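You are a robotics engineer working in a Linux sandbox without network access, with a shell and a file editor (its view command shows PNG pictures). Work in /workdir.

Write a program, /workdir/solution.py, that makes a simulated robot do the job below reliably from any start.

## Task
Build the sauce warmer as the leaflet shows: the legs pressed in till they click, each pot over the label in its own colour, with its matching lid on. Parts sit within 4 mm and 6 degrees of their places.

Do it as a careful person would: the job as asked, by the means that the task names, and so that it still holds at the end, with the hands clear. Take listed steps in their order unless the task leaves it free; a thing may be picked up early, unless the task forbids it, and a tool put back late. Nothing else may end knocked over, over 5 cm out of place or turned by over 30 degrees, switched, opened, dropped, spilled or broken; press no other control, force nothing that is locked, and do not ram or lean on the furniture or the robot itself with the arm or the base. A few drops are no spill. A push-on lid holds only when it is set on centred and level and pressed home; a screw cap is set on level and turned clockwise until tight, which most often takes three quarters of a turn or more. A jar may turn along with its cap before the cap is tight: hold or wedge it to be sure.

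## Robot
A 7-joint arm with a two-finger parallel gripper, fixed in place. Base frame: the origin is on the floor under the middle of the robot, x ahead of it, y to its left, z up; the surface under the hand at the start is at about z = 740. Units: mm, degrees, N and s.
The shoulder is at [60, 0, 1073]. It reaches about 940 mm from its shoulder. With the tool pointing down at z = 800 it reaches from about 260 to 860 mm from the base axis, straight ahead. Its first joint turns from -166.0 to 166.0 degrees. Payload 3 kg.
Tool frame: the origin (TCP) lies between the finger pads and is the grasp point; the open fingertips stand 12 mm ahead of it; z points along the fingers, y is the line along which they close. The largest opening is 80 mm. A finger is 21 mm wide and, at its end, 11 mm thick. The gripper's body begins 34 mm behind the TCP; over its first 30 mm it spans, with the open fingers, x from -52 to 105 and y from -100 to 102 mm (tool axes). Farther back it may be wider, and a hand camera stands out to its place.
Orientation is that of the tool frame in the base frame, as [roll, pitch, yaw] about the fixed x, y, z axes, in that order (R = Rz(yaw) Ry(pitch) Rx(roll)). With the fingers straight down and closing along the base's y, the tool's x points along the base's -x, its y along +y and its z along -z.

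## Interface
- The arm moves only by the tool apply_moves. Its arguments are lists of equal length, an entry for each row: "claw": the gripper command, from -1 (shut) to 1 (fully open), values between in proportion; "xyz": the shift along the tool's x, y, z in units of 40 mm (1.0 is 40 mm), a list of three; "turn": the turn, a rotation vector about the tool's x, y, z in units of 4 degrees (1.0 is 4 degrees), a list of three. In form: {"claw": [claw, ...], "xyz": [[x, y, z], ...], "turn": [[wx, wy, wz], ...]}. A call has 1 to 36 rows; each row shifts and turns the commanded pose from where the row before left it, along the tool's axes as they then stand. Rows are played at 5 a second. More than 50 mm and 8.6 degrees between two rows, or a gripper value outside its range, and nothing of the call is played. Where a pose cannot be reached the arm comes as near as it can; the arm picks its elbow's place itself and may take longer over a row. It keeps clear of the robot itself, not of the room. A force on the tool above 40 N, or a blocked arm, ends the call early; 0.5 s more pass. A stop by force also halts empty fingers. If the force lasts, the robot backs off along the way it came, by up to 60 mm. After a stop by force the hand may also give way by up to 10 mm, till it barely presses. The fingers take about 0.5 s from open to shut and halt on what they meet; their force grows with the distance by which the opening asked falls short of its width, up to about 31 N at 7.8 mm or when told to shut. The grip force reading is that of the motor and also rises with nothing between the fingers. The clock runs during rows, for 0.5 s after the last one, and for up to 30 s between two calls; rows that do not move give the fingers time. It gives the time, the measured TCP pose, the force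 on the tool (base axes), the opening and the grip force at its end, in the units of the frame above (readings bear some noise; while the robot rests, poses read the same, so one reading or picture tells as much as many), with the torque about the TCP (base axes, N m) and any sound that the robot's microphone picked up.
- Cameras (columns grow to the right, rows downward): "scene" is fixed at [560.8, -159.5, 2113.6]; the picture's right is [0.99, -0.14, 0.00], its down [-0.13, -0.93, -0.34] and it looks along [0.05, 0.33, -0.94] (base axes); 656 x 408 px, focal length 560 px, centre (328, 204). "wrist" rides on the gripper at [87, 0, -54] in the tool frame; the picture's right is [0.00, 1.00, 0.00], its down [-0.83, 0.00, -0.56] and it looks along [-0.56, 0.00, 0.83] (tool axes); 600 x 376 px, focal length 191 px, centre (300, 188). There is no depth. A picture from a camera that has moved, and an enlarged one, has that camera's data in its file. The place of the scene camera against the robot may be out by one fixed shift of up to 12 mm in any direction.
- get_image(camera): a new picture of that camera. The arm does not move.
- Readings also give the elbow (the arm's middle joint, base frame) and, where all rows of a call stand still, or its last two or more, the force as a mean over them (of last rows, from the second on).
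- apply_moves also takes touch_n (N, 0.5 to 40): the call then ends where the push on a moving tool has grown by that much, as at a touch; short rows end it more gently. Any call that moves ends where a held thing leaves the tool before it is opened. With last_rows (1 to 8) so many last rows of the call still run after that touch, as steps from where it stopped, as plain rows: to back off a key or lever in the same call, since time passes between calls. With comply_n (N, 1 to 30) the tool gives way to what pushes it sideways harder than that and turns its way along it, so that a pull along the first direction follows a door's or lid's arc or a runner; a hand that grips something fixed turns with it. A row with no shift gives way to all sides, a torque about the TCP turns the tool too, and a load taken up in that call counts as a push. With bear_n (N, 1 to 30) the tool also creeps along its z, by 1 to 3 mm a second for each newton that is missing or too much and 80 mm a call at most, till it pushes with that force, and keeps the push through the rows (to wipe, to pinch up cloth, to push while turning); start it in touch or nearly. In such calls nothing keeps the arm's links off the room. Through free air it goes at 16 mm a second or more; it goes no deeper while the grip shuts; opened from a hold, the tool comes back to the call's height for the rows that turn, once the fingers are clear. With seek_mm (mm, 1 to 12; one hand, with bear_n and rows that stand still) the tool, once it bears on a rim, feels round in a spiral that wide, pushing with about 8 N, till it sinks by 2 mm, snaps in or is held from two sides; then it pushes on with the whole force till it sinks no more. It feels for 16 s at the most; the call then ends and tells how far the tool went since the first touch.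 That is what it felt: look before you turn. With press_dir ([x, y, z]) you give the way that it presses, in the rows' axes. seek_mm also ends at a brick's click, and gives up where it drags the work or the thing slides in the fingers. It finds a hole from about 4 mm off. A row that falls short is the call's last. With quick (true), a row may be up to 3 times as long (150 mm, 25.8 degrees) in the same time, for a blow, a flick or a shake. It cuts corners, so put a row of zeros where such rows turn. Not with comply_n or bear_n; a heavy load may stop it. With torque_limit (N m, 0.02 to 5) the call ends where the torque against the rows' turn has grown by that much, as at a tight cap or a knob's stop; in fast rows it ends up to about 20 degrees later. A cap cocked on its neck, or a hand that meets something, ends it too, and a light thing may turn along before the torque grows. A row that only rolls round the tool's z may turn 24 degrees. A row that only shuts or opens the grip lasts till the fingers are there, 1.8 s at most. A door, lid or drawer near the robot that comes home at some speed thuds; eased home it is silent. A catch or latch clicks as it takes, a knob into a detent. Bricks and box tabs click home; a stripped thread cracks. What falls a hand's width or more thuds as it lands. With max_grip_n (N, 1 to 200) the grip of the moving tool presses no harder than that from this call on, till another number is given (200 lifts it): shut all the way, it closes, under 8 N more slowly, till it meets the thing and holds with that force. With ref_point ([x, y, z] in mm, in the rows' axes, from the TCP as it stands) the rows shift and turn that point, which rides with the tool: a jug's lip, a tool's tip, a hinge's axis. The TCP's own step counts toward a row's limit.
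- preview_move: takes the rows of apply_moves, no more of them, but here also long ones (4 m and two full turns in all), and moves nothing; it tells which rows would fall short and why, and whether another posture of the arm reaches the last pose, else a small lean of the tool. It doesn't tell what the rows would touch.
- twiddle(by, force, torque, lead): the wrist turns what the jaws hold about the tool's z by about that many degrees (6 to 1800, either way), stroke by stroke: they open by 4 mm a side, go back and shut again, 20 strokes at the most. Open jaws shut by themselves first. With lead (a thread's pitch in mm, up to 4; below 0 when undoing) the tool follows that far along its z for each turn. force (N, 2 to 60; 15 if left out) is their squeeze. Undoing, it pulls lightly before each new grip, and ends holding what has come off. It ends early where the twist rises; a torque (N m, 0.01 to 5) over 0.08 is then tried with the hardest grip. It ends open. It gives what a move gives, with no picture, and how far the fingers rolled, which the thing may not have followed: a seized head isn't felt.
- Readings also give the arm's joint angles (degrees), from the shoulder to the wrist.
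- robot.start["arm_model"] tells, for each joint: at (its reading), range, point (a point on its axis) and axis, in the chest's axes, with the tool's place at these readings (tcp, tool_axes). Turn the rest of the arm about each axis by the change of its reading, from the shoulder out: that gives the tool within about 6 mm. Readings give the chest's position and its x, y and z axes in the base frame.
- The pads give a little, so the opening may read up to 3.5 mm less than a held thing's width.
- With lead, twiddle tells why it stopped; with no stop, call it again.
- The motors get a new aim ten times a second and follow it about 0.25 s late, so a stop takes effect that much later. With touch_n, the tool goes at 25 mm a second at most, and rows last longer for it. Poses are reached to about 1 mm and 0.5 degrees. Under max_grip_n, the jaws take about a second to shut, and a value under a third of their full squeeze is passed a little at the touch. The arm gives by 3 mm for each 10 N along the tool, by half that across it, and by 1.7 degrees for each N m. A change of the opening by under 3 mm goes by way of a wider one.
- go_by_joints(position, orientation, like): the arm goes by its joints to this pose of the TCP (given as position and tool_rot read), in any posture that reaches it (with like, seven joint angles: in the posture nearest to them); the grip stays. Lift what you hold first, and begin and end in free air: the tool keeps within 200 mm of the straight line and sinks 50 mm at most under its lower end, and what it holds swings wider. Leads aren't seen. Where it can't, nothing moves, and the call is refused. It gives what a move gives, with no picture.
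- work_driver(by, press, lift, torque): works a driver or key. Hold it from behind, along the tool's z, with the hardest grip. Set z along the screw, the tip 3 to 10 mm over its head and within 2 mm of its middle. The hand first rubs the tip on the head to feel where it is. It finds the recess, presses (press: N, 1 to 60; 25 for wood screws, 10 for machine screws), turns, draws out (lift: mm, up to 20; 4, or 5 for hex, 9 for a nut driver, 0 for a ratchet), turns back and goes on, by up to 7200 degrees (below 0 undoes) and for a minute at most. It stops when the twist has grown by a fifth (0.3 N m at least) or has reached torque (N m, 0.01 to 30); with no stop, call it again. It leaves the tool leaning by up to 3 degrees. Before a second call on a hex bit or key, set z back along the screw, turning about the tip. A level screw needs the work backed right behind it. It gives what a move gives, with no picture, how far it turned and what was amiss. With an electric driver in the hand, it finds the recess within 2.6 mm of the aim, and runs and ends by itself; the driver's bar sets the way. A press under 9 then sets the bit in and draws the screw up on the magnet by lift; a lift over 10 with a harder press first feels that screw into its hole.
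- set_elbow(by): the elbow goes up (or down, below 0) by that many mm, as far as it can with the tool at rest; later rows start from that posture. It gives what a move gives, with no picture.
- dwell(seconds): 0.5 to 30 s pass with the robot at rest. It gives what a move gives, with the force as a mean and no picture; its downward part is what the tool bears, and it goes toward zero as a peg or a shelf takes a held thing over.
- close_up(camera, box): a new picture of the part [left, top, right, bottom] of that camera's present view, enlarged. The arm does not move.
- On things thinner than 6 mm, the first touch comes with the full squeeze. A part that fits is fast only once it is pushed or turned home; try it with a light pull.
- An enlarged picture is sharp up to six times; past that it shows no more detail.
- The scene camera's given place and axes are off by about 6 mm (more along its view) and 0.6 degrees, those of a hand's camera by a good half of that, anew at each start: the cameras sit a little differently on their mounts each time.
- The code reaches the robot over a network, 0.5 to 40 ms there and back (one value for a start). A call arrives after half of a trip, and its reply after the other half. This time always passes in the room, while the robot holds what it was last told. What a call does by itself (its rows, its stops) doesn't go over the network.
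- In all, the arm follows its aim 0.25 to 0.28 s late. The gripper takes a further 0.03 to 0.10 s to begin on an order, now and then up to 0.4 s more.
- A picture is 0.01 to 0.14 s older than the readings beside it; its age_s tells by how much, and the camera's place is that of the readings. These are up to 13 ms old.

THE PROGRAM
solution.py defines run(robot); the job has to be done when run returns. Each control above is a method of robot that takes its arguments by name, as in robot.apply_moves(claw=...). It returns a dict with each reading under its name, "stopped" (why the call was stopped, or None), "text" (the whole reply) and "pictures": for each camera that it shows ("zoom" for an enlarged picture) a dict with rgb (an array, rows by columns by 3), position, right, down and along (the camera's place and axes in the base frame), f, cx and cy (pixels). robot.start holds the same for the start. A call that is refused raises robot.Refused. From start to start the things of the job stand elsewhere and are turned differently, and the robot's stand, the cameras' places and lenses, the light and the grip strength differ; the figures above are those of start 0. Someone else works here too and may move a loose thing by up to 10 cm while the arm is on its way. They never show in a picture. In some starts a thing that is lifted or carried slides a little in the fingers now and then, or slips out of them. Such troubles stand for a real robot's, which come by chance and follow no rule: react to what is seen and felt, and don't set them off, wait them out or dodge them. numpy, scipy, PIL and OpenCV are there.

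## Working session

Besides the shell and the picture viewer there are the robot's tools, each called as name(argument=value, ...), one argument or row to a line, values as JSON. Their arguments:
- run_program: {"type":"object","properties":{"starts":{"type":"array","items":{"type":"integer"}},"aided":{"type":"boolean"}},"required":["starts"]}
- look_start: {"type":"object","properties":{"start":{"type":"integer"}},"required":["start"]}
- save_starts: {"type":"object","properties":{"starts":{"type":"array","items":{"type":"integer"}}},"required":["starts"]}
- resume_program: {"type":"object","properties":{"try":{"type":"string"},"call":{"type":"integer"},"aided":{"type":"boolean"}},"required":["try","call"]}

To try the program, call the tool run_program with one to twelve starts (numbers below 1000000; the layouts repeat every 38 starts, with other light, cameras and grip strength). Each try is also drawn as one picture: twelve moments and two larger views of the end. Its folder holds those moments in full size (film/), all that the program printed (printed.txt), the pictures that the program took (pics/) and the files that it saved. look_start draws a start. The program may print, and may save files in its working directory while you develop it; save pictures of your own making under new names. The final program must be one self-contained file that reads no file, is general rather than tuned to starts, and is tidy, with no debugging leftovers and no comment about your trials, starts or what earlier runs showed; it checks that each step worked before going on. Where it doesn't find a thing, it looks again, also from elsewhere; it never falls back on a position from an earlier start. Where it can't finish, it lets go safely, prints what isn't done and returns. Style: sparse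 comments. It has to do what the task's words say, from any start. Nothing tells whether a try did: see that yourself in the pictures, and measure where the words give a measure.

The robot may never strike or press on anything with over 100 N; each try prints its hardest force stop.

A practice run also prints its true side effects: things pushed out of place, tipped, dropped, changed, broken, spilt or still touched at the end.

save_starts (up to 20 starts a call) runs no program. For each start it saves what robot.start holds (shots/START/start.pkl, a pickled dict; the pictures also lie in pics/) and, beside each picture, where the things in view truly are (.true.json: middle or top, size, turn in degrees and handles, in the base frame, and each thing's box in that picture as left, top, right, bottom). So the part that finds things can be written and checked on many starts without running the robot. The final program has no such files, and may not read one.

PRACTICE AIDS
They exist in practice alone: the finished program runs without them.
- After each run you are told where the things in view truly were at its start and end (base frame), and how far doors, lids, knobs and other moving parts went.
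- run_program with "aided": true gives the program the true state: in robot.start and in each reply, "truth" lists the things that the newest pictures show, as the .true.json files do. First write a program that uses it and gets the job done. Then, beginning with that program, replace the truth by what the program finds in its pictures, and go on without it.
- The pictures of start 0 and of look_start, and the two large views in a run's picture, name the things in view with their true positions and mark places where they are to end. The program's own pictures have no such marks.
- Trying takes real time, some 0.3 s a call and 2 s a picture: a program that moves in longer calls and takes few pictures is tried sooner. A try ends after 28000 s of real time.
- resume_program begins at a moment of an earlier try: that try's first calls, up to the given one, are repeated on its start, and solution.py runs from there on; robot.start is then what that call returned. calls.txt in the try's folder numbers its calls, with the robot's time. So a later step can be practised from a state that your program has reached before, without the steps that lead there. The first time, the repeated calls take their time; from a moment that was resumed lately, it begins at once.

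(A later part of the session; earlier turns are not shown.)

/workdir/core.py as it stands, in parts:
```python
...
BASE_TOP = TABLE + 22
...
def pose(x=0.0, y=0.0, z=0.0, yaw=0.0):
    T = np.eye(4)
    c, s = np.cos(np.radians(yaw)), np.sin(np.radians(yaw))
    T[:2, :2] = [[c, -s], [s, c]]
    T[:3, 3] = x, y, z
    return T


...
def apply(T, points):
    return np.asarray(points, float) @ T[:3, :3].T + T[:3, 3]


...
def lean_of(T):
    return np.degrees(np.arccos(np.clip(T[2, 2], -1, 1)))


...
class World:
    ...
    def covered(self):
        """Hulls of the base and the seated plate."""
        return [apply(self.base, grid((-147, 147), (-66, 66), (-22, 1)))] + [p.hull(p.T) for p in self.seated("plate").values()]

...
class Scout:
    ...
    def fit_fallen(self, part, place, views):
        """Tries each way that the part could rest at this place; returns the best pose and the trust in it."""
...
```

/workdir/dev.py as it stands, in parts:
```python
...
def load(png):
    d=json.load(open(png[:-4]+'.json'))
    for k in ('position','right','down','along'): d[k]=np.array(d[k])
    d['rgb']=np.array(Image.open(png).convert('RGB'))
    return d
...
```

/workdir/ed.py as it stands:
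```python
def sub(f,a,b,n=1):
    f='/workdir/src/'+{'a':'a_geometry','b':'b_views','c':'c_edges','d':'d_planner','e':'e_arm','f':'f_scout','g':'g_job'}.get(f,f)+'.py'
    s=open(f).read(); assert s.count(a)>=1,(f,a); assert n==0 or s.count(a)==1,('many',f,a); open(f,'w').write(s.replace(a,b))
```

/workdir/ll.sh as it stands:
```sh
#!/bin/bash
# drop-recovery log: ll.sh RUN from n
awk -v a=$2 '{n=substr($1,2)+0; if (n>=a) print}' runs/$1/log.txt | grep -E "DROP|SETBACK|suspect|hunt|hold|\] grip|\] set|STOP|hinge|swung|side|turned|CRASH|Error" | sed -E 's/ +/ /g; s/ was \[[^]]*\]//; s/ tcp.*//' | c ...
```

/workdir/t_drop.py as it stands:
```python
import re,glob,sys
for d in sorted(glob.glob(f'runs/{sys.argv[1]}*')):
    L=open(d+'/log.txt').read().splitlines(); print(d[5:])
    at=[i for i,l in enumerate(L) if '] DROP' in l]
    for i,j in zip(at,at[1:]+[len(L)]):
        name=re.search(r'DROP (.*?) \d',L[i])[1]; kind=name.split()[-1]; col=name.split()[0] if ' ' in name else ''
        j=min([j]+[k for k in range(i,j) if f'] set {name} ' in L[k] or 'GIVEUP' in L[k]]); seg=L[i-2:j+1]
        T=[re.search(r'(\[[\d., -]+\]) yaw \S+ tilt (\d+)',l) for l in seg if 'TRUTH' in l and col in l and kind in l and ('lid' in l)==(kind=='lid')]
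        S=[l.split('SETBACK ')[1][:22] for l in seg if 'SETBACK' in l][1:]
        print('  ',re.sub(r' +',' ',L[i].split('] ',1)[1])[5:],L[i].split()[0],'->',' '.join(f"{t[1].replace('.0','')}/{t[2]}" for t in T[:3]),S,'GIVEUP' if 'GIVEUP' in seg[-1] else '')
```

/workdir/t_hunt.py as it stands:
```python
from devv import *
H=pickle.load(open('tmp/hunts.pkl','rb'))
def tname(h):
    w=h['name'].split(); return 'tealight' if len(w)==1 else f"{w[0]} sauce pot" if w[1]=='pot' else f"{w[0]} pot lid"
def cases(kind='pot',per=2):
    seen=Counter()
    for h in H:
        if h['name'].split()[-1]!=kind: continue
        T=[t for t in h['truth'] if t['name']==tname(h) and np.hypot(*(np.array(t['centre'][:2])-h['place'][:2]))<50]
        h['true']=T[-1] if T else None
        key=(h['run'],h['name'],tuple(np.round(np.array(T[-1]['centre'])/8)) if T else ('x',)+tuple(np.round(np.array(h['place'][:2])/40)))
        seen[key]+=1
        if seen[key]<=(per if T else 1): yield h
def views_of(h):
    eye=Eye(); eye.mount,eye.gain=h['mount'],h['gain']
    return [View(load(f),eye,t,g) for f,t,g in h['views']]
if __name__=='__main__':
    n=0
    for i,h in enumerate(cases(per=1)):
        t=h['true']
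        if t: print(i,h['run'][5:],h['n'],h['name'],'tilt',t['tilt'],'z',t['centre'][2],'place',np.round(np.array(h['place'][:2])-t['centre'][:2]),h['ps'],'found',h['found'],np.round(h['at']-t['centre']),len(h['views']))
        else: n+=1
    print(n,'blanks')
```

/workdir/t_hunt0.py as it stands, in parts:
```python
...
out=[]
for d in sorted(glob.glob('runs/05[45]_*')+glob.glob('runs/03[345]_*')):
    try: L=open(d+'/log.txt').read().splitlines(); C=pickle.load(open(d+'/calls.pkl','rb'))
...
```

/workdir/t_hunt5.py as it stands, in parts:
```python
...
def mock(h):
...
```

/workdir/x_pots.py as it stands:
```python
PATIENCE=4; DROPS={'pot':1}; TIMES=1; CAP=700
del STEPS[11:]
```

run_program(
  starts=[162,168,174,179,183,188],
  aided=true,
)

```text
start 162: the program ran to its end; ended at 902 s after 554 calls; force stops 0; side effects: none; picture: runs/057_start162/film.png
truly, at the start (base frame, mm): slate base middle [517.0, 49.0, 751.0], turned -94.0 degrees; warmer plate middle [507.0, 440.0, 758.0], turned -7.0 degrees; tealight middle [624.0, -209.0, 752.0], turned 24.0 degrees; red sauce pot middle [523.0, -402.0, 765.0], turned 49.0 degrees; red pot lid middle [364.0, -65.0, 755.0], turned -69.0 degrees; tealight middle [370.0, 12.0, 748.0], turned 91.0 degrees; black sauce pot middle [434.0, -171.0, 769.0], turned -103.0 degrees; black pot lid middle [360.0, -409.0, 755.0], turned 124.0 degrees; tealight middle [715.0, -355.0, 748.0], turned 107.0 degrees; pink sauce pot middle [383.0, -264.0, 769.0], turned -17.0 degrees; pink pot lid middle [488.0, -285.0, 759.0], turned 156.0 degrees; warmer leg middle [404.0, 342.0, 800.0], turned 83.0 degrees; warmer leg middle [463.0, 335.0, 800.0], turned 83.0 degrees; warmer leg middle [523.0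, 327.0, 800.0], turned 83.0 degrees; warmer leg middle [582.0, 319.0, 800.0], turned 83.0 degrees; green leg tray middle [502.0, 405.0, 753.0], turned -97.0 degrees
truly, at the end (base frame, mm): slate base middle [517.0, 49.0, 751.0], turned -94.0 degrees; warmer plate middle [526.0, 50.0, 842.0], turned -94.0 degrees; red sauce pot middle [532.0, 133.0, 832.0], turned 101.0 degrees; red pot lid middle [531.0, 133.0, 865.0], turned -42.0 degrees; black sauce pot middle [525.0, 50.0, 832.0], turned -73.0 degrees; black pot lid middle [524.0, 50.0, 865.0], turned -171.0 degrees; pink sauce pot middle [522.0, -32.0, 832.0], turned 20.0 degrees; warmer leg middle [551.0, -77.0, 800.0], turned 32.0 degrees; warmer leg middle [568.0, 170.0, 800.0], turned 61.0 degrees; warmer leg middle [484.0, -73.0, 800.0], turned 37.0 degrees; warmer leg middle [500.0, 175.0, 800.0], turned 71.0 degrees; warmer leaflet middle [831.0, 6.0, 873.0], turned -89.0 degrees; green pot tray middle [505.0, -255.0, 747.0], turned -90.0 degrees
Setback: dropped on purpose
Setback: dropped on purpose
Setback: the black lid isn't where it was
Setback: dropped on purpose
Setback: there is no room to grip the pink lid
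Setback: there is no room to grip the pink lid
Setback: there is no room to grip the pink lid
Setback: there is no room to grip the pink lid
Not done: pink lid 3

start 168: the program ran to its end; ended at 629 s after 430 calls; force stops 0; side effects: none; picture: runs/057_start168/film.png
truly, at the start (base frame, mm): slate base middle [453.0, 255.0, 751.0], turned -45.0 degrees; warmer plate middle [210.0, 514.0, 758.0], turned 43.0 degrees; tealight middle [328.0, 225.0, 748.0], turned -95.0 degrees; red sauce pot middle [763.0, 103.0, 769.0], turned 90.0 degrees; red pot lid middle [449.0, 72.0, 755.0], turned -26.0 degrees; tealight middle [553.0, 364.0, 748.0], turned -63.0 degrees; black sauce pot middle [855.0, -11.0, 765.0], turned 44.0 degrees; black pot lid middle [684.0, -190.0, 755.0], turned -151.0 degrees; tealight middle [543.0, 18.0, 752.0], turned -67.0 degrees; pink sauce pot middle [816.0, 198.0, 765.0], turned 80.0 degrees; pink pot lid middle [665.0, 24.0, 759.0], turned 52.0 degrees; warmer leg middle [219.0, 372.0, 800.0], turned 133.0 degrees; warmer leg middle [263.0, 413.0, 800.0], turned 133.0 degrees; warmer leg middle [307.0, 454.0, 800.0], turned 133.0 degrees; warmer leg middle [350.0, 494.0, 800.0], turned 133.0 degrees; green pot tray middle [679.0, 35.0, 747.0], turned -45.0 degrees
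truly, at the end (base frame, mm): slate base middle [453.0, 255.0, 751.0], turned -45.0 degrees; warmer plate middle [459.0, 261.0, 842.0], turned -45.0 degrees; red sauce pot middle [402.0, 318.0, 832.0], turned 124.0 degrees; red pot lid middle [401.0, 317.0, 865.0], turned 9.0 degrees; black sauce pot middle [459.0, 262.0, 832.0], turned 79.0 degrees; black pot lid middle [460.0, 262.0, 865.0], turned -22.0 degrees; pink sauce pot middle [517.0, 203.0, 832.0], turned 90.0 degrees; pink pot lid middle [517.0, 203.0, 865.0], turned 73.0 degrees; warmer leg middle [347.0, 325.0, 800.0], turned 115.0 degrees; warmer leg middle [395.0, 373.0, 800.0], turned 115.0 degrees; warmer leg middle [522.0, 149.0, 800.0], turned 90.0 degrees; warmer leg middle [570.0, 197.0, 800.0], turned 95.0 degrees; warmer leaflet middle [624.0, 523.0, 873.0], turned -47.0 degrees; green leg tray middle [233.0, 488.0, 753.0], turned -47.0 degrees; green pot tray middle [679.0, 35.0, 747.0], turned -45.0 degrees
Setback: dropped on purpose
Setback: dropped on purpose
Setback: dropped on purpose
Done.

start 174: the program ran to its end; ended at 849 s after 533 calls; force stops 0; side effects: none; picture: runs/057_start174/film.png
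truly, at the start (base frame, mm): slate base middle [474.0, 501.0, 751.0], turned -63.0 degrees; warmer plate middle [161.0, 679.0, 758.0], turned 47.0 degrees; tealight middle [631.0, 239.0, 752.0], turned -85.0 degrees; red sauce pot middle [677.0, 170.0, 769.0], turned -97.0 degrees; red pot lid middle [698.0, 295.0, 759.0], turned -129.0 degrees; tealight middle [608.0, 116.0, 752.0], turned 144.0 degrees; black sauce pot middle [782.0, 345.0, 765.0], turned -154.0 degrees; black pot lid middle [734.0, 80.0, 755.0], turned 76.0 degrees; tealight middle [316.0, 377.0, 748.0], turned 12.0 degrees; pink sauce pot middle [381.0, 292.0, 765.0], turned 73.0 degrees; pink pot lid middle [474.0, 264.0, 755.0], turned -132.0 degrees; warmer leg middle [182.0, 538.0, 800.0], turned 137.0 degrees; warmer leg middle [222.0, 582.0, 800.0], turned 137.0 degrees; warmer leg middle [263.0, 627.0, 800.0], turned 137.0 degrees; warmer leg middle [303.0, 671.0, 800.0], turned 137.0 degrees; green pot tray middle [643.0, 212.0, 747.0], turned -45.0 degrees
truly, at the end (base frame, mm): slate base middle [473.0, 501.0, 751.0], turned -63.0 degrees; warmer plate middle [481.0, 505.0, 842.0], turned -64.0 degrees; tealight middle [518.0, 431.0, 764.0], turned -63.0 degrees; red sauce pot middle [445.0, 578.0, 832.0], turned -53.0 degrees; red pot lid middle [444.0, 577.0, 865.0], turned -102.0 degrees; tealight middle [444.0, 578.0, 764.0], turned -174.0 degrees; black sauce pot middle [480.0, 504.0, 832.0], turned -128.0 degrees; black pot lid middle [480.0, 503.0, 865.0], turned 108.0 degrees; tealight middle [481.0, 503.0, 764.0], turned 9.0 degrees; pink sauce pot middle [517.0, 430.0, 832.0], turned 75.0 degrees; pink pot lid middle [518.0, 431.0, 865.0], turned -164.0 degrees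; warmer leg middle [395.0, 600.0, 800.0], turned 122.0 degrees; warmer leg middle [456.0, 631.0, 800.0], turned 129.0 degrees; warmer leg middle [506.0, 378.0, 800.0], turned 107.0 degrees; warmer leg middle [567.0, 409.0, 800.0], turned 107.0 degrees; warmer leaflet middle [663.0, 638.0, 873.0], turned -45.0 degrees
Setback: dropped on purpose
Setback: dropped on purpose
Setback: dropped on purpose
Setback: the pink lid isn't where it was
Setback: the pink lid isn't where it was
Done.

start 179: the program ran to its end; ended at 789 s after 525 calls; force stops 0; side effects: none; picture: runs/057_start179/film.png
truly, at the start (base frame, mm): slate base middle [477.0, 327.0, 751.0], turned -47.0 degrees; warmer plate middle [196.0, 584.0, 758.0], turned 49.0 degrees; tealight middle [403.0, 233.0, 748.0], turned 142.0 degrees; red sauce pot middle [829.0, 265.0, 765.0], turned 42.0 degrees; red pot lid middle [712.0, 190.0, 759.0], turned -8.0 degrees; tealight middle [526.0, 462.0, 748.0], turned 152.0 degrees; black sauce pot middle [805.0, 100.0, 769.0], turned 125.0 degrees; black pot lid middle [573.0, 127.0, 759.0], turned 41.0 degrees; tealight middle [596.0, 402.0, 748.0], turned 106.0 degrees; pink sauce pot middle [667.0, -111.0, 765.0], turned -103.0 degrees; pink pot lid middle [713.0, 45.0, 759.0], turned 119.0 degrees; warmer leg middle [220.0, 444.0, 800.0], turned 139.0 degrees; warmer leg middle [260.0, 489.0, 800.0], turned 139.0 degrees; warmer leg middle [299.0, 534.0, 800.0], turned 139.0 degrees; warmer leg middle [338.0, 580.0, 800.0], turned 139.0 degrees; green pot tray middle [679.0, 106.0, 747.0], turned -45.0 degrees
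truly, at the end (base frame, mm): slate base middle [477.0, 327.0, 751.0], turned -47.0 degrees; warmer plate middle [484.0, 332.0, 842.0], turned -47.0 degrees; red sauce pot middle [428.0, 391.0, 832.0], turned 56.0 degrees; red pot lid middle [427.0, 392.0, 865.0], turned 21.0 degrees; black sauce pot middle [484.0, 331.0, 832.0], turned 152.0 degrees; black pot lid middle [483.0, 332.0, 865.0], turned 67.0 degrees; pink sauce pot middle [540.0, 272.0, 832.0], turned -67.0 degrees; pink pot lid middle [540.0, 271.0, 865.0], turned 138.0 degrees; warmer leg middle [374.0, 400.0, 800.0], turned 123.0 degrees; warmer leg middle [424.0, 446.0, 800.0], turned 123.0 degrees; warmer leg middle [543.0, 219.0, 800.0], turned 97.0 degrees; warmer leg middle [593.0, 265.0, 800.0], turned 97.0 degrees; warmer leaflet middle [688.0, 524.0, 873.0], turned -46.0 degrees; green pot tray middle [679.0, 106.0, 747.0], turned -45.0 degrees
Setback: a move ended early (stopped in row 5: the held thing left the tool; the commanded pose is now the measured one)
Setback: a move ended early (stopped in row 8: the held thing left the tool; the commanded pose is now the measured one)
Setback: dropped on purpose
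Setback: dropped on purpose
Setback: dropped on purpose
Done.

start 183: the program ran to its end; ended at 666 s after 442 calls; force stops 0; side effects: none; picture: runs/057_start183/film.png
truly, at the start (base frame, mm): slate base middle [452.0, 488.0, 751.0], turned 123.0 degrees; warmer plate middle [197.0, 738.0, 758.0], turned 40.0 degrees; tealight middle [629.0, 190.0, 752.0], turned 39.0 degrees; red sauce pot middle [842.0, 383.0, 765.0], turned 40.0 degrees; red pot lid middle [742.0, 325.0, 759.0], turned 135.0 degrees; tealight middle [590.0, 268.0, 752.0], turned 111.0 degrees; black sauce pot middle [773.0, 226.0, 769.0], turned -179.0 degrees; black pot lid middle [388.0, 344.0, 755.0], turned -97.0 degrees; tealight middle [436.0, 267.0, 748.0], turned -10.0 degrees; pink sauce pot middle [699.0, 39.0, 765.0], turned -128.0 degrees; pink pot lid middle [672.0, 255.0, 759.0], turned 135.0 degrees; warmer leg middle [199.0, 596.0, 800.0], turned 130.0 degrees; warmer leg middle [245.0, 634.0, 800.0], turned 130.0 degrees; warmer leg middle [291.0, 673.0, 800.0], turned 130.0 degrees; warmer leg middle [337.0, 711.0, 800.0], turned 130.0 degrees; green pot tray middle [679.0, 247.0, 747.0], turned -45.0 degrees
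truly, at the end (base frame, mm): slate base middle [451.0, 488.0, 751.0], turned 123.0 degrees; warmer plate middle [445.0, 483.0, 842.0], turned -57.0 degrees; red sauce pot middle [489.0, 412.0, 832.0], turned -13.0 degrees; red pot lid middle [488.0, 412.0, 865.0], turned 144.0 degrees; black sauce pot middle [445.0, 481.0, 832.0], turned -147.0 degrees; black pot lid middle [445.0, 481.0, 865.0], turned -103.0 degrees; pink sauce pot middle [399.0, 552.0, 832.0], turned -86.0 degrees; pink pot lid middle [399.0, 552.0, 865.0], turned 171.0 degrees; warmer leg middle [540.0, 397.0, 800.0], turned 92.0 degrees; warmer leg middle [482.0, 360.0, 800.0], turned 97.0 degrees; warmer leg middle [406.0, 606.0, 800.0], turned 117.0 degrees; warmer leg middle [349.0, 569.0, 800.0], turned 122.0 degrees; warmer leaflet middle [647.0, 722.0, 873.0], turned -46.0 degrees; green leg tray middle [220.0, 711.0, 753.0], turned -50.0 degrees
Setback: dropped on purpose
Setback: dropped on purpose
Setback: dropped on purpose
Done.

start 188: the program ran to its end; ended at 792 s after 509 calls; force stops 0; side effects: none; picture: runs/057_start188/film.png
truly, at the start (base frame, mm): slate base middle [410.0, 391.0, 751.0], turned 140.0 degrees; warmer plate middle [121.0, 598.0, 758.0], turned 37.0 degrees; tealight middle [275.0, 221.0, 748.0], turned -90.0 degrees; red sauce pot middle [694.0, 161.0, 769.0], turned -13.0 degrees; red pot lid middle [761.0, 43.0, 755.0], turned 150.0 degrees; tealight middle [722.0, 275.0, 748.0], turned 143.0 degrees; black sauce pot middle [611.0, 250.0, 769.0], turned -48.0 degrees; black pot lid middle [647.0, 79.0, 759.0], turned 33.0 degrees; tealight middle [824.0, 187.0, 748.0], turned 16.0 degrees; pink sauce pot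 middle [428.0, 103.0, 769.0], turned -101.0 degrees; pink pot lid middle [542.0, -14.0, 759.0], turned -58.0 degrees; warmer leg middle [115.0, 456.0, 800.0], turned 127.0 degrees; warmer leg middle [163.0, 492.0, 800.0], turned 127.0 degrees; warmer leg middle [211.0, 528.0, 800.0], turned 127.0 degrees; warmer leg middle [259.0, 564.0, 800.0], turned 127.0 degrees; warmer leaflet middle [538.0, 596.0, 873.0], turned -45.0 degrees
truly, at the end (base frame, mm): slate base middle [410.0, 391.0, 751.0], turned 140.0 degrees; warmer plate middle [405.0, 386.0, 842.0], turned -40.0 degrees; tealight middle [468.0, 332.0, 764.0], turned -95.0 degrees; red sauce pot middle [469.0, 334.0, 832.0], turned 12.0 degrees; red pot lid middle [469.0, 334.0, 865.0], turned -174.0 degrees; tealight middle [405.0, 384.0, 764.0], turned 169.0 degrees; black sauce pot middle [405.0, 385.0, 832.0], turned -22.0 degrees; black pot lid middle [406.0, 386.0, 865.0], turned 73.0 degrees; tealight middle [342.0, 436.0, 764.0], turned 57.0 degrees; pink sauce pot middle [342.0, 437.0, 832.0], turned -61.0 degrees; pink pot lid middle [342.0, 438.0, 865.0], turned 55.0 degrees; warmer leg middle [522.0, 332.0, 800.0], turned 81.0 degrees; warmer leg middle [331.0, 490.0, 800.0], turned 110.0 degrees; warmer leg middle [288.0, 437.0, 800.0], turned 116.0 degrees; warmer leg middle [479.0, 279.0, 800.0], turned 90.0 degrees; warmer leaflet middle [538.0, 596.0, 873.0], turned -45.0 degrees
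Setback: dropped on purpose
Setback: dropped on purpose
Setback: dropped on purpose
Setback: the pink lid isn't where it was
Setback: the pink lid isn't where it was
Done.
```

```bash
cd /workdir; python3 t_drop.py 057 | cut -c1-210; for a in "162 430" "174 400" "188 380"; do set -- $a; echo == $1; awk -v a=$2 -F'[][]' '{split($2,b," "); if (b[1]>=a) print}' runs/057_start$1/log.txt | grep -E "DROP|SETBACK|hunt|\] grip|STOP|side|turned|pin p|TRUTH pink pot" | sed -E 's/ +/ /g; s/ was \[[^]]*\]//; s/ tcp.*//' | cut -c1-100 | head -22; done
```

```text
057_start162
   red lid 2 of 14 [406.54 -15.46 808.22] tilt 0.12 brink 16.76 base 129.35 [251 -> [398, -25, 755]/0 [] 
   black lid 1 of 20 [ 379.83 -355.52 794.06] tilt 0.16 brink 43.81 base 426.92 [299 -> [367, -392, 762]/28 ["the black lid isn't wh"] 
   pink lid 9 of 13 [514.32 -81.9 894.3 ] tilt 0.02 brink 0 base 132.26 [376 -> [514, -107, 756]/162 ['there is no room to gr', 'there is no room to gr', 'there is no room to gr', 'there is no room to gr'] 
057_start168
   red lid 5 of 15 [432.95 158.52 842.03] tilt 0.10 brink 7.12 base 99.51 [259 -> [432, 152, 761]/22 [] 
   black lid 16 of 22 [542.31 177.72 889.56] tilt 0.02 brink 0 base 117.66 [316 -> [614, 92, 759]/0 [] 
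   pink lid 10 of 12 [517.23 203.76 894.45] tilt 0.00 brink 0 base 82.75 [363 -> [530, 186, 872]/0 [] 
057_start174
   red lid 2 of 20 [702.92 372.2 779.32] tilt 0.08 brink 0 base 263.08 [245 -> [705, 341, 760]/4 [] 
   black lid 2 of 21 [689.39 154.27 774.34] tilt 0.10 brink 2.75 base 407.49 [291 -> [703, 128, 764]/20 [] 
   pink lid 8 of 15 [589.43 347.48 867.53] tilt 0.03 brink 0 base 191.82 [343 -> [563, 355, 755]/136 [646, 212, 759]/136 [641, 172, 759]/0 ["the pink lid isn't whe", "the pink lid isn't whe"] 
057_start179
   red lid 5 of 19 [658. 345.26 787.92] tilt 0.03 brink 0 base 181.25 [351 -> [667, 333, 755]/0 [] 
   black lid 11 of 19 [636.77 330.11 846.05] tilt 0.68 brink 0 base 160.09 [437 -> [654, 329, 755]/0 [] 
   pink lid 10 of 14 [571.99 230.42 893. ] tilt 0.01 brink 0 base 133.31 [480 -> [624, 167, 759]/0 [] 
057_start183
   red lid 12 of 18 [559.85 459.13 893.69] tilt 0.01 brink 0 base 112.67 [273 -> [572, 460, 761]/23 [] 
   black lid 7 of 10 [436.04 461.18 889.56] tilt 0.01 brink 0 base 28.55 [330 -> [444, 478, 870]/14 [] 
   pink lid 9 of 24 [677.52 494.86 779.25] tilt 0.06 brink 0 base 225.81 [397 -> [701, 478, 755]/0 [] 
057_start188
   red lid 5 of 19 [663.44 138.68 794.05] tilt 0.00 brink 0 base 357.01 [253 -> [674, 125, 759]/0 [] 
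   black lid 15 of 21 [398.9 290.78 881.27] tilt 0.01 brink 0 base 103.23 [302 -> [375, 256, 755]/0 [] 
   pink lid 15 of 21 [388.94 331.18 893.75] tilt 0.03 brink 0 base 64.86 [349 -> [372, 292, 755]/136 [362, 237, 755]/136 [311, 262, 755]/136 ["the pink lid isn't whe", "the pink lid isn't whe"] 
== 162
[443 676s] hunt pink lid 0.60 [ 513.68 -106.51 757.37] 164.08 68.60
[450 692s] hunt pink lid 0.40 [522.99 -30.12 854.27] 163.47 -98.81
[450 692s] SETBACK there is no room to grip the pink lid
[474 733s] hunt pink lid 0.60 [ 513.88 -106.69 758.07] 164.35 65.07
[474 733s] SETBACK there is no room to grip the pink lid
[498 772s] hunt pink lid 0.53 [ 513.94 -106.85 758.13] 163.97 63.06
[505 792s] hunt pink lid 0.22 [555.46 88.84 857.97] 38.71 26.44
[511 812s] hunt pink lid 0.41 [522.2 -36.4 864.41] 11.31 -87.20
[511 812s] SETBACK there is no room to grip the pink lid
[534 852s] hunt pink lid 0.58 [ 513.36 -106.27 757.11] 165.30 73.26
[541 868s] hunt pink lid 0.22 [557.18 86.18 862.09] 39.94 8.87
[547 885s] hunt pink lid 0.39 [523.97 -27.3 864.58] 12.44 64.38
== 174
[424 646s] hunt pink lid 0.59 [645.55 211.83 758.39] 142.06 69.42
[431 662s] hunt pink lid 0.22 [476.12 444.06 868.84] 123.60 151.47
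[439 680s] hunt pink lid 0.56 [645.55 211.73 758.33] 142.38 69.14
[439 680s] grip pink lid 5.96 tilt 37.00 [637.42 -43.12] 71
[444 693s] side grip [-0.24 -0.19 -0.53] gap 52.30
[448 702s] turned up 69.06 [-0.14 0.88 -4.08] [643.21 211.51 744. ]
[450 704s] TRUTH pink pot lid [641.0, 172.0, 759.0] yaw 165.00 tilt 0
[450 704s] grip pink lid 0.02 tilt -0.00 [540.88 -0.07] 34
[453 709s] pin pink lid 0.04 [643. 225.82 744. ] [-0.21 14.3 ] 0.00
[453 709s] SETBACK the pink lid isn't where it was
[479 750s] hunt pink lid 0.54 [639.64 171.65 759.57] 3.62 -169.82
[486 766s] hunt pink lid 0.26 [476.53 446.62 865.96] 124.08 144.12
[494 783s] hunt pink lid 0.22 [528.43 476.73 858.72] 41.48 42.57
[501 800s] hunt pink lid 0.53 [640.71 171.24 757.9 ] 3.19 153.15
[501 800s] grip pink lid 0.03 tilt -3.59 [513. -0.97] 34
[504 813s] pin pink lid 0.62 [641.36 172.03 744.65] [0.78 0.22] 72.74
[508 818s] pin pink lid 0.63 [641.3 172. 744.65] [-0.06 -0.04] 72.74
[516 826s] pin pink pot 0.72 [516.87 429.49 807. ] [ 0.73 -0.19] 41.40
[523 837s] TRUTH pink pot lid [518.0, 431.0, 865.0] yaw -164.00 tilt 0
[524 837s] pin pink lid 0.77 [517.12 429.88 850. ] [0.72 0.14] 46.40
== 188
[385 565s] hunt pink lid 0.29 [400.46 419.61 867.25] 119.76 -130.13
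[391 587s] hunt pink lid 0.41 [345.8 433.85 865.29] 12.96 -31.00
[391 587s] grip pink lid 14.96 tilt -15.00 [316.83 0.85] 71
[398 604s] side grip [-0.02 -1.13 0.73] gap 52.60
[402 614s] turned up 127.59 [ 0.53 -1.48 -2.3 ] [360.24 236.25 740. ]
[404 617s] TRUTH pink pot lid [362.0, 237.0, 755.0] yaw -9.00 tilt 136
[404 617s] grip pink lid 0.03 tilt -0.00 [310.42 -1.8 ] 34
[407 621s] pin pink lid 0.30 [374.69 238.97 740. ] [14.45 2.72] 0.00
[407 621s] SETBACK the pink lid isn't where it was
[433 661s] hunt pink lid 0.66 [363.46 236.87 754.12] 140.45 85.90
[433 661s] grip pink lid 9.90 tilt -0.00 [313.01 -48.38] 71
[438 675s] side grip [-0.8 -0.58 -0.16] gap 52.80
[443 685s] turned up 104.45 [ 0.1 1.1 -2.43] [318.24 257.25 740. ]
[445 688s] TRUTH pink pot lid [311.0, 262.0, 755.0] yaw 47.00 tilt 136
[445 688s] grip pink lid 0.02 tilt -0.00 [293.86 -0.11] 34
[447 692s] pin pink lid 0.28 [322.09 269.28 740. ] [ 3.85 12.03] 0.00
[447 692s] SETBACK the pink lid isn't where it was
[470 726s] hunt pink lid 0.82 [311.15 261.71 755.22] 136.19 138.29
[470 726s] grip pink lid 6.66 tilt -0.00 [294.68 87.18] 71
[476 743s] side grip [-0.87 0.35 -0.29] gap 52.00
[480 752s] turned up 76.19 [-0.45 0.97 -1.8 ] [360.24 236.25 740. ]
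[482 755s] TRUTH pink pot lid [370.0, 223.0, 755.0] yaw 35.00 tilt 0
```

```bash
cd /workdir && python3 build.py devlog.py x_slip3.py x_pots.py; cp -r src tmp/src_v10d
```

```text
(no output)
```

run_program(
  starts=[230,240,251,257,163,177],
  aided=true,
)

```text
start 230: the program ran to its end; ended at 1000 s after 610 calls; force stops 0; side effects: wm pot2 broken; picture: runs/058_start230/film.png
truly, at the start (base frame, mm): slate base middle [522.0, 351.0, 751.0], turned -52.0 degrees; warmer plate middle [258.0, 586.0, 758.0], turned 39.0 degrees; tealight middle [837.0, 180.0, 752.0], turned -143.0 degrees; red sauce pot middle [929.0, 67.0, 765.0], turned 47.0 degrees; red pot lid middle [533.0, 140.0, 755.0], turned 2.0 degrees; tealight middle [389.0, 216.0, 748.0], turned 136.0 degrees; black sauce pot middle [686.0, 390.0, 765.0], turned -167.0 degrees; black pot lid middle [709.0, 4.0, 759.0], turned 44.0 degrees; tealight middle [845.0, -34.0, 748.0], turned -101.0 degrees; pink sauce pot middle [452.0, 180.0, 765.0], turned -139.0 degrees; pink pot lid middle [754.0, 192.0, 759.0], turned 42.0 degrees; warmer leg middle [257.0, 443.0, 800.0], turned 129.0 degrees; warmer leg middle [304.0, 481.0, 800.0], turned 129.0 degrees; warmer leg middle [351.0, 519.0, 800.0], turned 129.0 degrees; warmer leg middle [397.0, 556.0, 800.0], turned 129.0 degrees; green leg tray middle [280.0, 558.0, 753.0], turned -51.0 degrees
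truly, at the end (base frame, mm): slate base middle [521.0, 351.0, 751.0], turned -52.0 degrees; warmer plate middle [528.0, 357.0, 842.0], turned -52.0 degrees; tealight middle [578.0, 291.0, 764.0], turned -125.0 degrees; red sauce pot middle [478.0, 423.0, 832.0], turned -143.0 degrees; black sauce pot middle [527.0, 357.0, 832.0], turned 117.0 degrees; black pot lid middle [709.0, 4.0, 759.0], turned 45.0 degrees; pink sauce pot middle [-11436.0, -838.0, -60011.0], turned 0.0 degrees; pink pot lid middle [754.0, 192.0, 759.0], turned 42.0 degrees; warmer leg middle [426.0, 434.0, 800.0], turned 113.0 degrees; warmer leg middle [479.0, 475.0, 800.0], turned 113.0 degrees; warmer leg middle [577.0, 237.0, 800.0], turned 92.0 degrees; warmer leg middle [631.0, 279.0, 800.0], turned 97.0 degrees; warmer leaflet middle [780.0, 539.0, 873.0], turned -45.0 degrees; green leg tray middle [280.0, 558.0, 753.0], turned -51.0 degrees
Setback: dropped on purpose
Setback: dropped on purpose
Setback: dropped on purpose
Setback: no pink pot was found
Setback: no pink pot was found
Setback: no pink pot was found
Setback: no pink pot was found
Not done: pink pot 3

start 240: the program ran to its end; ended at 1428 s after 689 calls; force stops 0; side effects: none; picture: runs/058_start240/film.png
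truly, at the start (base frame, mm): slate base middle [453.0, 255.0, 751.0], turned -45.0 degrees; warmer plate middle [188.0, 524.0, 758.0], turned 47.0 degrees; tealight middle [789.0, 96.0, 752.0], turned 93.0 degrees; red sauce pot middle [629.0, -36.0, 769.0], turned 95.0 degrees; red pot lid middle [727.0, 144.0, 759.0], turned 93.0 degrees; tealight middle [687.0, 58.0, 752.0], turned -148.0 degrees; black sauce pot middle [573.0, 308.0, 765.0], turned 112.0 degrees; black pot lid middle [813.0, -96.0, 755.0], turned 93.0 degrees; tealight middle [643.0, 232.0, 748.0], turned -107.0 degrees; pink sauce pot middle [710.0, -156.0, 765.0], turned -46.0 degrees; pink pot lid middle [446.0, 55.0, 755.0], turned -71.0 degrees; warmer leg middle [207.0, 383.0, 800.0], turned 137.0 degrees; warmer leg middle [248.0, 427.0, 800.0], turned 137.0 degrees; warmer leg middle [289.0, 470.0, 800.0], turned 137.0 degrees; warmer leg middle [330.0, 514.0, 800.0], turned 137.0 degrees; green pot tray middle [679.0, 35.0, 747.0], turned -45.0 degrees
truly, at the end (base frame, mm): slate base middle [452.0, 255.0, 751.0], turned -45.0 degrees; warmer plate middle [458.0, 261.0, 842.0], turned -45.0 degrees; tealight middle [457.0, 261.0, 764.0], turned 119.0 degrees; red sauce pot middle [400.0, 320.0, 832.0], turned 144.0 degrees; red pot lid middle [727.0, 144.0, 759.0], turned 93.0 degrees; black sauce pot middle [453.0, 260.0, 858.0], turned 112.0 degrees; black pot lid middle [813.0, -96.0, 755.0], turned 93.0 degrees; pink sauce pot middle [516.0, 203.0, 832.0], turned -1.0 degrees; pink pot lid middle [446.0, 55.0, 755.0], turned -71.0 degrees; warmer leg middle [347.0, 324.0, 800.0], turned 115.0 degrees; warmer leg middle [395.0, 372.0, 800.0], turned 120.0 degrees; warmer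 leg middle [522.0, 149.0, 800.0], turned 90.0 degrees; warmer leg middle [570.0, 197.0, 800.0], turned 95.0 degrees; warmer leaflet middle [642.0, 483.0, 873.0], turned -48.0 degrees; green pot tray middle [679.0, 35.0, 747.0], turned -45.0 degrees; green leg tray middle [214.0, 500.0, 753.0], turned -43.0 degrees
Setback: dropped on purpose
Setback: dropped on purpose
Setback: no black pot was found
Setback: no black pot was found
Setback: no black pot was found
Setback: no black pot was found
Setback: dropped on purpose
Not done: black pot 2

start 251: the program ran to its end; ended at 545 s after 369 calls; force stops 0; side effects: none; picture: runs/058_start251/film.png
truly, at the start (base frame, mm): slate base middle [446.0, 474.0, 751.0], turned -41.0 degrees; warmer plate middle [209.0, 718.0, 758.0], turned 45.0 degrees; tealight middle [601.0, 63.0, 748.0], turned -42.0 degrees; red sauce pot middle [586.0, 535.0, 765.0], turned 39.0 degrees; red pot lid middle [742.0, 325.0, 759.0], turned 135.0 degrees; tealight middle [282.0, 394.0, 748.0], turned 76.0 degrees; black sauce pot middle [822.0, 391.0, 765.0], turned 150.0 degrees; black pot lid middle [402.0, 328.0, 755.0], turned 32.0 degrees; tealight middle [656.0, 355.0, 752.0], turned -164.0 degrees; pink sauce pot middle [561.0, 182.0, 769.0], turned -151.0 degrees; pink pot lid middle [808.0, 290.0, 759.0], turned 49.0 degrees; warmer leg middle [223.0, 576.0, 800.0], turned 135.0 degrees; warmer leg middle [265.0, 619.0, 800.0], turned 135.0 degrees; warmer leg middle [308.0, 661.0, 800.0], turned 135.0 degrees; warmer leg middle [350.0, 704.0, 800.0], turned 135.0 degrees
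truly, at the end (base frame, mm): slate base middle [446.0, 474.0, 751.0], turned -41.0 degrees; warmer plate middle [452.0, 480.0, 842.0], turned -41.0 degrees; red sauce pot middle [390.0, 534.0, 832.0], turned 136.0 degrees; red pot lid middle [742.0, 325.0, 759.0], turned 135.0 degrees; black sauce pot middle [451.0, 480.0, 832.0], turned 167.0 degrees; black pot lid middle [402.0, 328.0, 755.0], turned 32.0 degrees; pink sauce pot middle [513.0, 426.0, 832.0], turned -128.0 degrees; pink pot lid middle [807.0, 290.0, 759.0], turned 49.0 degrees; warmer leg middle [335.0, 535.0, 800.0], turned 125.0 degrees; warmer leg middle [380.0, 587.0, 800.0], turned 125.0 degrees; warmer leg middle [523.0, 373.0, 800.0], turned 105.0 degrees; warmer leg middle [568.0, 425.0, 800.0], turned 110.0 degrees; warmer leaflet middle [673.0, 704.0, 873.0], turned -44.0 degrees; green leg tray middle [233.0, 693.0, 753.0], turned -45.0 degrees
Setback: dropped on purpose
Setback: dropped on purpose
Setback: dropped on purpose
Done.

start 257: the program ran to its end; ended at 558 s after 404 calls; force stops 0; side effects: none; picture: runs/058_start257/film.png
truly, at the start (base frame, mm): slate base middle [359.0, 536.0, 751.0], turned 45.0 degrees; warmer plate middle [127.0, 728.0, 758.0], turned 48.0 degrees; tealight middle [736.0, 425.0, 748.0], turned 109.0 degrees; red sauce pot middle [760.0, 176.0, 765.0], turned 158.0 degrees; red pot lid middle [487.0, 200.0, 759.0], turned -50.0 degrees; tealight middle [670.0, 228.0, 752.0], turned 161.0 degrees; black sauce pot middle [733.0, 298.0, 769.0], turned -118.0 degrees; black pot lid middle [544.0, 522.0, 755.0], turned -85.0 degrees; tealight middle [669.0, 96.0, 748.0], turned -170.0 degrees; pink sauce pot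 middle [396.0, 384.0, 765.0], turned -48.0 degrees; pink pot lid middle [406.0, 278.0, 755.0], turned 103.0 degrees; warmer leg middle [148.0, 588.0, 800.0], turned 138.0 degrees; warmer leg middle [188.0, 632.0, 800.0], turned 138.0 degrees; warmer leg middle [228.0, 677.0, 800.0], turned 138.0 degrees; warmer leg middle [268.0, 721.0, 800.0], turned 138.0 degrees; green pot tray middle [608.0, 247.0, 747.0], turned -45.0 degrees
truly, at the end (base frame, mm): slate base middle [359.0, 536.0, 751.0], turned 45.0 degrees; warmer plate middle [352.0, 543.0, 842.0], turned 45.0 degrees; red sauce pot middle [293.0, 485.0, 832.0], turned -153.0 degrees; red pot lid middle [487.0, 200.0, 759.0], turned -50.0 degrees; black sauce pot middle [351.0, 542.0, 832.0], turned 148.0 degrees; black pot lid middle [544.0, 522.0, 755.0], turned -85.0 degrees; pink sauce pot middle [412.0, 600.0, 832.0], turned -39.0 degrees; pink pot lid middle [406.0, 278.0, 755.0], turned 103.0 degrees; warmer leg middle [288.0, 431.0, 800.0], turned 120.0 degrees; warmer leg middle [240.0, 479.0, 800.0], turned 135.0 degrees; warmer leg middle [465.0, 605.0, 800.0], turned 121.0 degrees; warmer leg middle [417.0, 653.0, 800.0], turned 139.0 degrees; warmer leaflet middle [616.0, 692.0, 873.0], turned -45.0 degrees; green leg tray middle [152.0, 705.0, 753.0], turned -42.0 degrees
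Setback: dropped on purpose
Setback: dropped on purpose
Setback: dropped on purpose
Done.

start 163: the program ran to its end; ended at 472 s after 340 calls; force stops 0; side effects: none; picture: runs/058_start163/film.png
truly, at the start (base frame, mm): slate base middle [375.0, 446.0, 751.0], turned -142.0 degrees; warmer plate middle [196.0, 664.0, 758.0], turned 41.0 degrees; tealight middle [582.0, 474.0, 748.0], turned 17.0 degrees; red sauce pot middle [675.0, 291.0, 769.0], turned -39.0 degrees; red pot lid middle [781.0, 235.0, 759.0], turned -35.0 degrees; tealight middle [660.0, 404.0, 748.0], turned -48.0 degrees; black sauce pot middle [801.0, 78.0, 765.0], turned 68.0 degrees; black pot lid middle [696.0, -6.0, 755.0], turned 138.0 degrees; tealight middle [421.0, 185.0, 748.0], turned 20.0 degrees; pink sauce pot middle [589.0, 109.0, 769.0], turned 22.0 degrees; pink pot lid middle [401.0, 277.0, 755.0], turned 90.0 degrees; warmer leg middle [201.0, 522.0, 800.0], turned 131.0 degrees; warmer leg middle [246.0, 561.0, 800.0], turned 131.0 degrees; warmer leg middle [291.0, 601.0, 800.0], turned 131.0 degrees; warmer leg middle [336.0, 640.0, 800.0], turned 131.0 degrees; green pot tray middle [679.0, 183.0, 747.0], turned -46.0 degrees
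truly, at the end (base frame, mm): slate base middle [376.0, 446.0, 751.0], turned -142.0 degrees; warmer plate middle [381.0, 439.0, 842.0], turned 38.0 degrees; tealight middle [382.0, 438.0, 764.0], turned 30.0 degrees; red sauce pot middle [446.0, 488.0, 832.0], turned -9.0 degrees; tealight middle [316.0, 388.0, 764.0], turned -25.0 degrees; black sauce pot middle [381.0, 438.0, 832.0], turned 119.0 degrees; pink sauce pot middle [316.0, 388.0, 832.0], turned 116.0 degrees; pink pot lid middle [401.0, 277.0, 755.0], turned 90.0 degrees; warmer leg middle [458.0, 542.0, 800.0], turned 108.0 degrees; warmer leg middle [500.0, 488.0, 800.0], turned 128.0 degrees; warmer leg middle [262.0, 390.0, 800.0], turned 123.0 degrees; warmer leg middle [304.0, 336.0, 800.0], turned 133.0 degrees; warmer leaflet middle [608.0, 655.0, 873.0], turned -47.0 degrees; green leg tray middle [220.0, 637.0, 753.0], turned -49.0 degrees
Setback: dropped on purpose
Setback: dropped on purpose
Setback: dropped on purpose
Done.

start 177: the program ran to its end; ended at 1059 s after 600 calls; force stops 0; side effects: none; picture: runs/058_start177/film.png
truly, at the start (base frame, mm): slate base middle [402.0, 362.0, 751.0], turned 53.0 degrees; warmer plate middle [103.0, 673.0, 758.0], turned 55.0 degrees; tealight middle [548.0, 117.0, 752.0], turned 46.0 degrees; red sauce pot middle [591.0, 177.0, 769.0], turned -123.0 degrees; red pot lid middle [711.0, 371.0, 755.0], turned 27.0 degrees; tealight middle [794.0, 268.0, 748.0], turned 119.0 degrees; black sauce pot middle [488.0, 209.0, 769.0], turned 88.0 degrees; black pot lid middle [722.0, 143.0, 755.0], turned -50.0 degrees; tealight middle [348.0, 495.0, 748.0], turned -164.0 degrees; pink sauce pot middle [649.0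, 38.0, 765.0], turned -151.0 degrees; pink pot lid middle [578.0, 317.0, 759.0], turned -45.0 degrees; warmer leg middle [141.0, 536.0, 800.0], turned 145.0 degrees; warmer leg middle [176.0, 585.0, 800.0], turned 145.0 degrees; warmer leg middle [210.0, 634.0, 800.0], turned 145.0 degrees; warmer leg middle [245.0, 684.0, 800.0], turned 145.0 degrees; green pot tray middle [573.0, 212.0, 747.0], turned -45.0 degrees
truly, at the end (base frame, mm): slate base middle [402.0, 362.0, 751.0], turned 53.0 degrees; warmer plate middle [395.0, 368.0, 842.0], turned 53.0 degrees; red sauce pot middle [346.0, 301.0, 832.0], turned 73.0 degrees; red pot lid middle [711.0, 371.0, 755.0], turned 27.0 degrees; black sauce pot middle [395.0, 367.0, 832.0], turned 108.0 degrees; black pot lid middle [722.0, 143.0, 755.0], turned -50.0 degrees; pink sauce pot middle [445.0, 433.0, 832.0], turned 118.0 degrees; pink pot lid middle [578.0, 317.0, 759.0], turned -45.0 degrees; warmer leg middle [348.0, 248.0, 800.0], turned 105.0 degrees; warmer leg middle [293.0, 288.0, 800.0], turned 89.0 degrees; warmer leg middle [496.0, 446.0, 800.0], turned 113.0 degrees; warmer leg middle [442.0, 487.0, 800.0], turned 94.0 degrees; green pot tray middle [573.0, 212.0, 747.0], turned -45.0 degrees; warmer leaflet middle [551.0, 664.0, 873.0], turned -43.0 degrees
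Setback: dropped on purpose
Setback: the red pot wasn't gripped properly
Setback: there is no room to grip the red pot
Setback: the red pot wasn't gripped properly
Setback: dropped on purpose
Setback: the red pot isn't where it was
Setback: the red pot isn't where it was
Setback: dropped on purpose
Done.
```

```bash
cd /workdir; python3 t_drop.py 058 | cut -c1-230; echo; ./ll.sh 058_start240 250 26 | cut -c1-90
```

```text
058_start163
   red pot 4 of 14 [592.03 361.93 778.9 ] tilt 0.03 brink 0 base 231.16 [202 -> [619, 339, 765]/0 [] 
   black pot 6 of 23 [668.58 191.67 809.5 ] tilt 0.11 brink 0 base 387.25 [248 -> [684, 178, 769]/0 [] 
   pink pot 14 of 18 [375.15 367.23 893.45] tilt 0.01 brink 0 base 78.15 [294 -> [418, 352, 765]/0 [] 
058_start177
   red pot 8 of 13 [444.93 252.1 868.82] tilt 0.04 brink 0 base 118.39 [191 -> [441, 276, 778]/130 [446, 267, 776]/116 [442, 265, 776]/116 ["the red pot wasn't gri", 'there is no room to gr', "the red pot wasn't gri"] 
   black pot 5 of 6 [537.84 176.23 780. ] tilt 0.00 brink 0 base 230.90 [362 -> [541, 173, 769]/0 ["the red pot isn't wher", "the red pot isn't wher"] 
   pink pot 3 of 21 [611.94 111.91 784.17] tilt 0.06 brink 28.24 base 326.73 [540 -> [650, 65, 767]/82 [538, 176, 769]/0 [] 
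058_start230
   red pot 9 of 21 [734.44 284.12 810.1 ] tilt 44.00 brink 0 base 223.04 [218 -> [791, 233, 771]/82 [672, 111, 769]/0 [] 
   black pot 6 of 9 [573.28 366.77 864.72] tilt 8.03 brink 0 base 53.06 [285 -> [618, 388, 767]/82 [368, 298, 765]/0 [] 
   pink pot 8 of 10 [560.03 276.16 877. ] tilt 0.04 brink 0 base 84.87 [371 -> [284, 72, 164]/142 [-11436, -838, -60011]/117 ['no pink pot was found', 'no pink pot was found', 'no pink pot was found', 'no pink pot was found'] 
058_start240
   red pot 15 of 17 [414.58 295.55 877. ] tilt 0.01 brink 0 base 54.84 [204 -> [429, 274, 870]/0 [] 
   black pot 8 of 9 [457.49 261.12 877. ] tilt 22.00 brink 0 base 7.12 [259 -> [453, 259, 858]/48 ['no black pot was found', 'no black pot was found', 'no black pot was found', 'no black pot was found'] 
   pink pot 0 of 20 [ 709.75 -156.37 784.37] tilt 0.18 brink 89.30 base 484.93 [594 ->  [] 
058_start251
   red pot 10 of 14 [413.72 559.73 889.57] tilt 7.99 brink 0 base 91.75 [198 -> [387, 531, 859]/48 [268, 423, 765]/0 [] 
   black pot 5 of 17 [699.96 467.94 775.53] tilt 29.97 brink 0 base 254.44 [262 -> [734, 470, 765]/0 [] 
   pink pot 11 of 13 [527.76 415.11 877. ] tilt 0.01 brink 0 base 100.59 [307 -> [537, 410, 870]/0 [] 
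058_start257
   red pot 0 of 24 [761.32 177.09 791.85] tilt 0.16 brink 86.02 base 540.36 [244 -> [759, 173, 765]/0 [] 
   black pot 15 of 18 [400.09 512.63 868.25] tilt 0.01 brink 0 base 48.41 [290 -> [446, 473, 767]/82 [501, 425, 765]/0 [] 
   pink pot 1 of 13 [409.88 396.78 785.3 ] tilt 0.09 brink 0 base 148.80 [359 -> [399, 385, 765]/0 [] 

[259 361s] DROP black pot 8 of 9 [457.49 261.12 877. ] tilt 22.00 brink 0 base 7.12
[259 361s] SETBACK dropped on purpose
[276 383s] suspect black pot 0.53 [403.38 234.04] 845.00
[284 396s] hunt black pot 0.35 [407.71 250.64 868.4 ] 97.06 -135.12
[284 396s] suspect black pot 0.46 [448.78 191.63] 845.00
[290 419s] hunt black pot 0.34 [455.71 203.63 866.28] 100.66 -147.68
[290 419s] suspect black pot 0.42 [365.5 271.98] 845.00
[297 441s] hunt black pot 0.34 [385.27 267.25 857.52] 41.45 -35.14
[303 463s] hunt black pot 0.00 [457.49 261.12 832. ] 0.00 0.00
[312 481s] suspect black pot 0.42 [433.51 290.96] 845.00
[321 496s] hunt black pot 0.26 [439.73 294.56 852.03] 54.44 45.06
[321 496s] suspect black pot 0.34 [484.51 231.95] 845.00
[329 516s] hunt black pot 0.00 [457.49 261.12 832. ] 0.00 0.00
[329 516s] SETBACK no black pot was found
[345 538s] suspect black pot 0.51 [404.6 233.98] 845.00
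[353 551s] hunt black pot 0.44 [421.86 242.77 867.76] 104.40 -135.63
[353 551s] suspect black pot 0.45 [446.96 190.13] 845.00
[359 573s] hunt black pot 0.32 [456.83 204.6 867.05] 104.12 -146.14
[359 573s] suspect black pot 0.42 [361.5 274.13] 845.00
[366 595s] hunt black pot 0.37 [365.6 283.72 874.59] 94.02 -137.33
[372 616s] hunt black pot 0.00 [457.49 261.12 832. ] 0.00 0.00
[381 634s] suspect black pot 0.42 [433.51 290.96] 845.00
[388 647s] hunt black pot 0.24 [425.28 303.17 883.53] 21.76 -139.02
[388 647s] suspect black pot 0.33 [484.51 230.94] 845.00
[394 670s] hunt black pot 0.00 [457.49 261.12 832. ] 0.00 0.00
[394 670s] SETBACK no black pot was found
```

```bash
cd /workdir && python3 - <<'E'
from ed import sub
sub('d','T[2, 3] > BASE_TOP + 50)','T[2, 3] > BASE_TOP + 40)')
sub('f','world.covered()[1:] if level < BASE_TOP + 50 else []','world.covered()[1:] if level < BASE_TOP + 40 else []')
E
python3 build.py; sed -i "s#sorted(glob.glob('runs/05\[45\]_\*')+glob.glob('runs/03\[345\]_\*'))#sorted(glob.glob('runs/058_*240'))#; s#tmp/hunts.pkl#tmp/hunts58.pkl#" t_hunt0.py; python3 t_hunt0.py | head -1
cat > t_hunt6.py <<'E'
import t_hunt,pickle
t_hunt.H[:]=pickle.load(open('tmp/hunts58.pkl','rb'))
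from t_hunt5 import *
for h in H:
    if h['n'] in (303,329,372):
        j,part=mock(h); T,f=j.fit_fallen(part,pose(457.5,261.1,807),views_of(h)); print(h['n'],f,apply(T,(0,0,25)),lean_of(T))
E
OMP_NUM_THREADS=1 python3 t_hunt6.py
```

```text
runs/058_start240 36
303 0.6694700639367398 [451.99 259.36 858.43] 47.34572263943042
329 0.6457623728693734 [451.97 259.36 857.98] 46.817542639307625
372 0.6618582020734134 [451.97 259.1  858.27] 47.58761188554103
```

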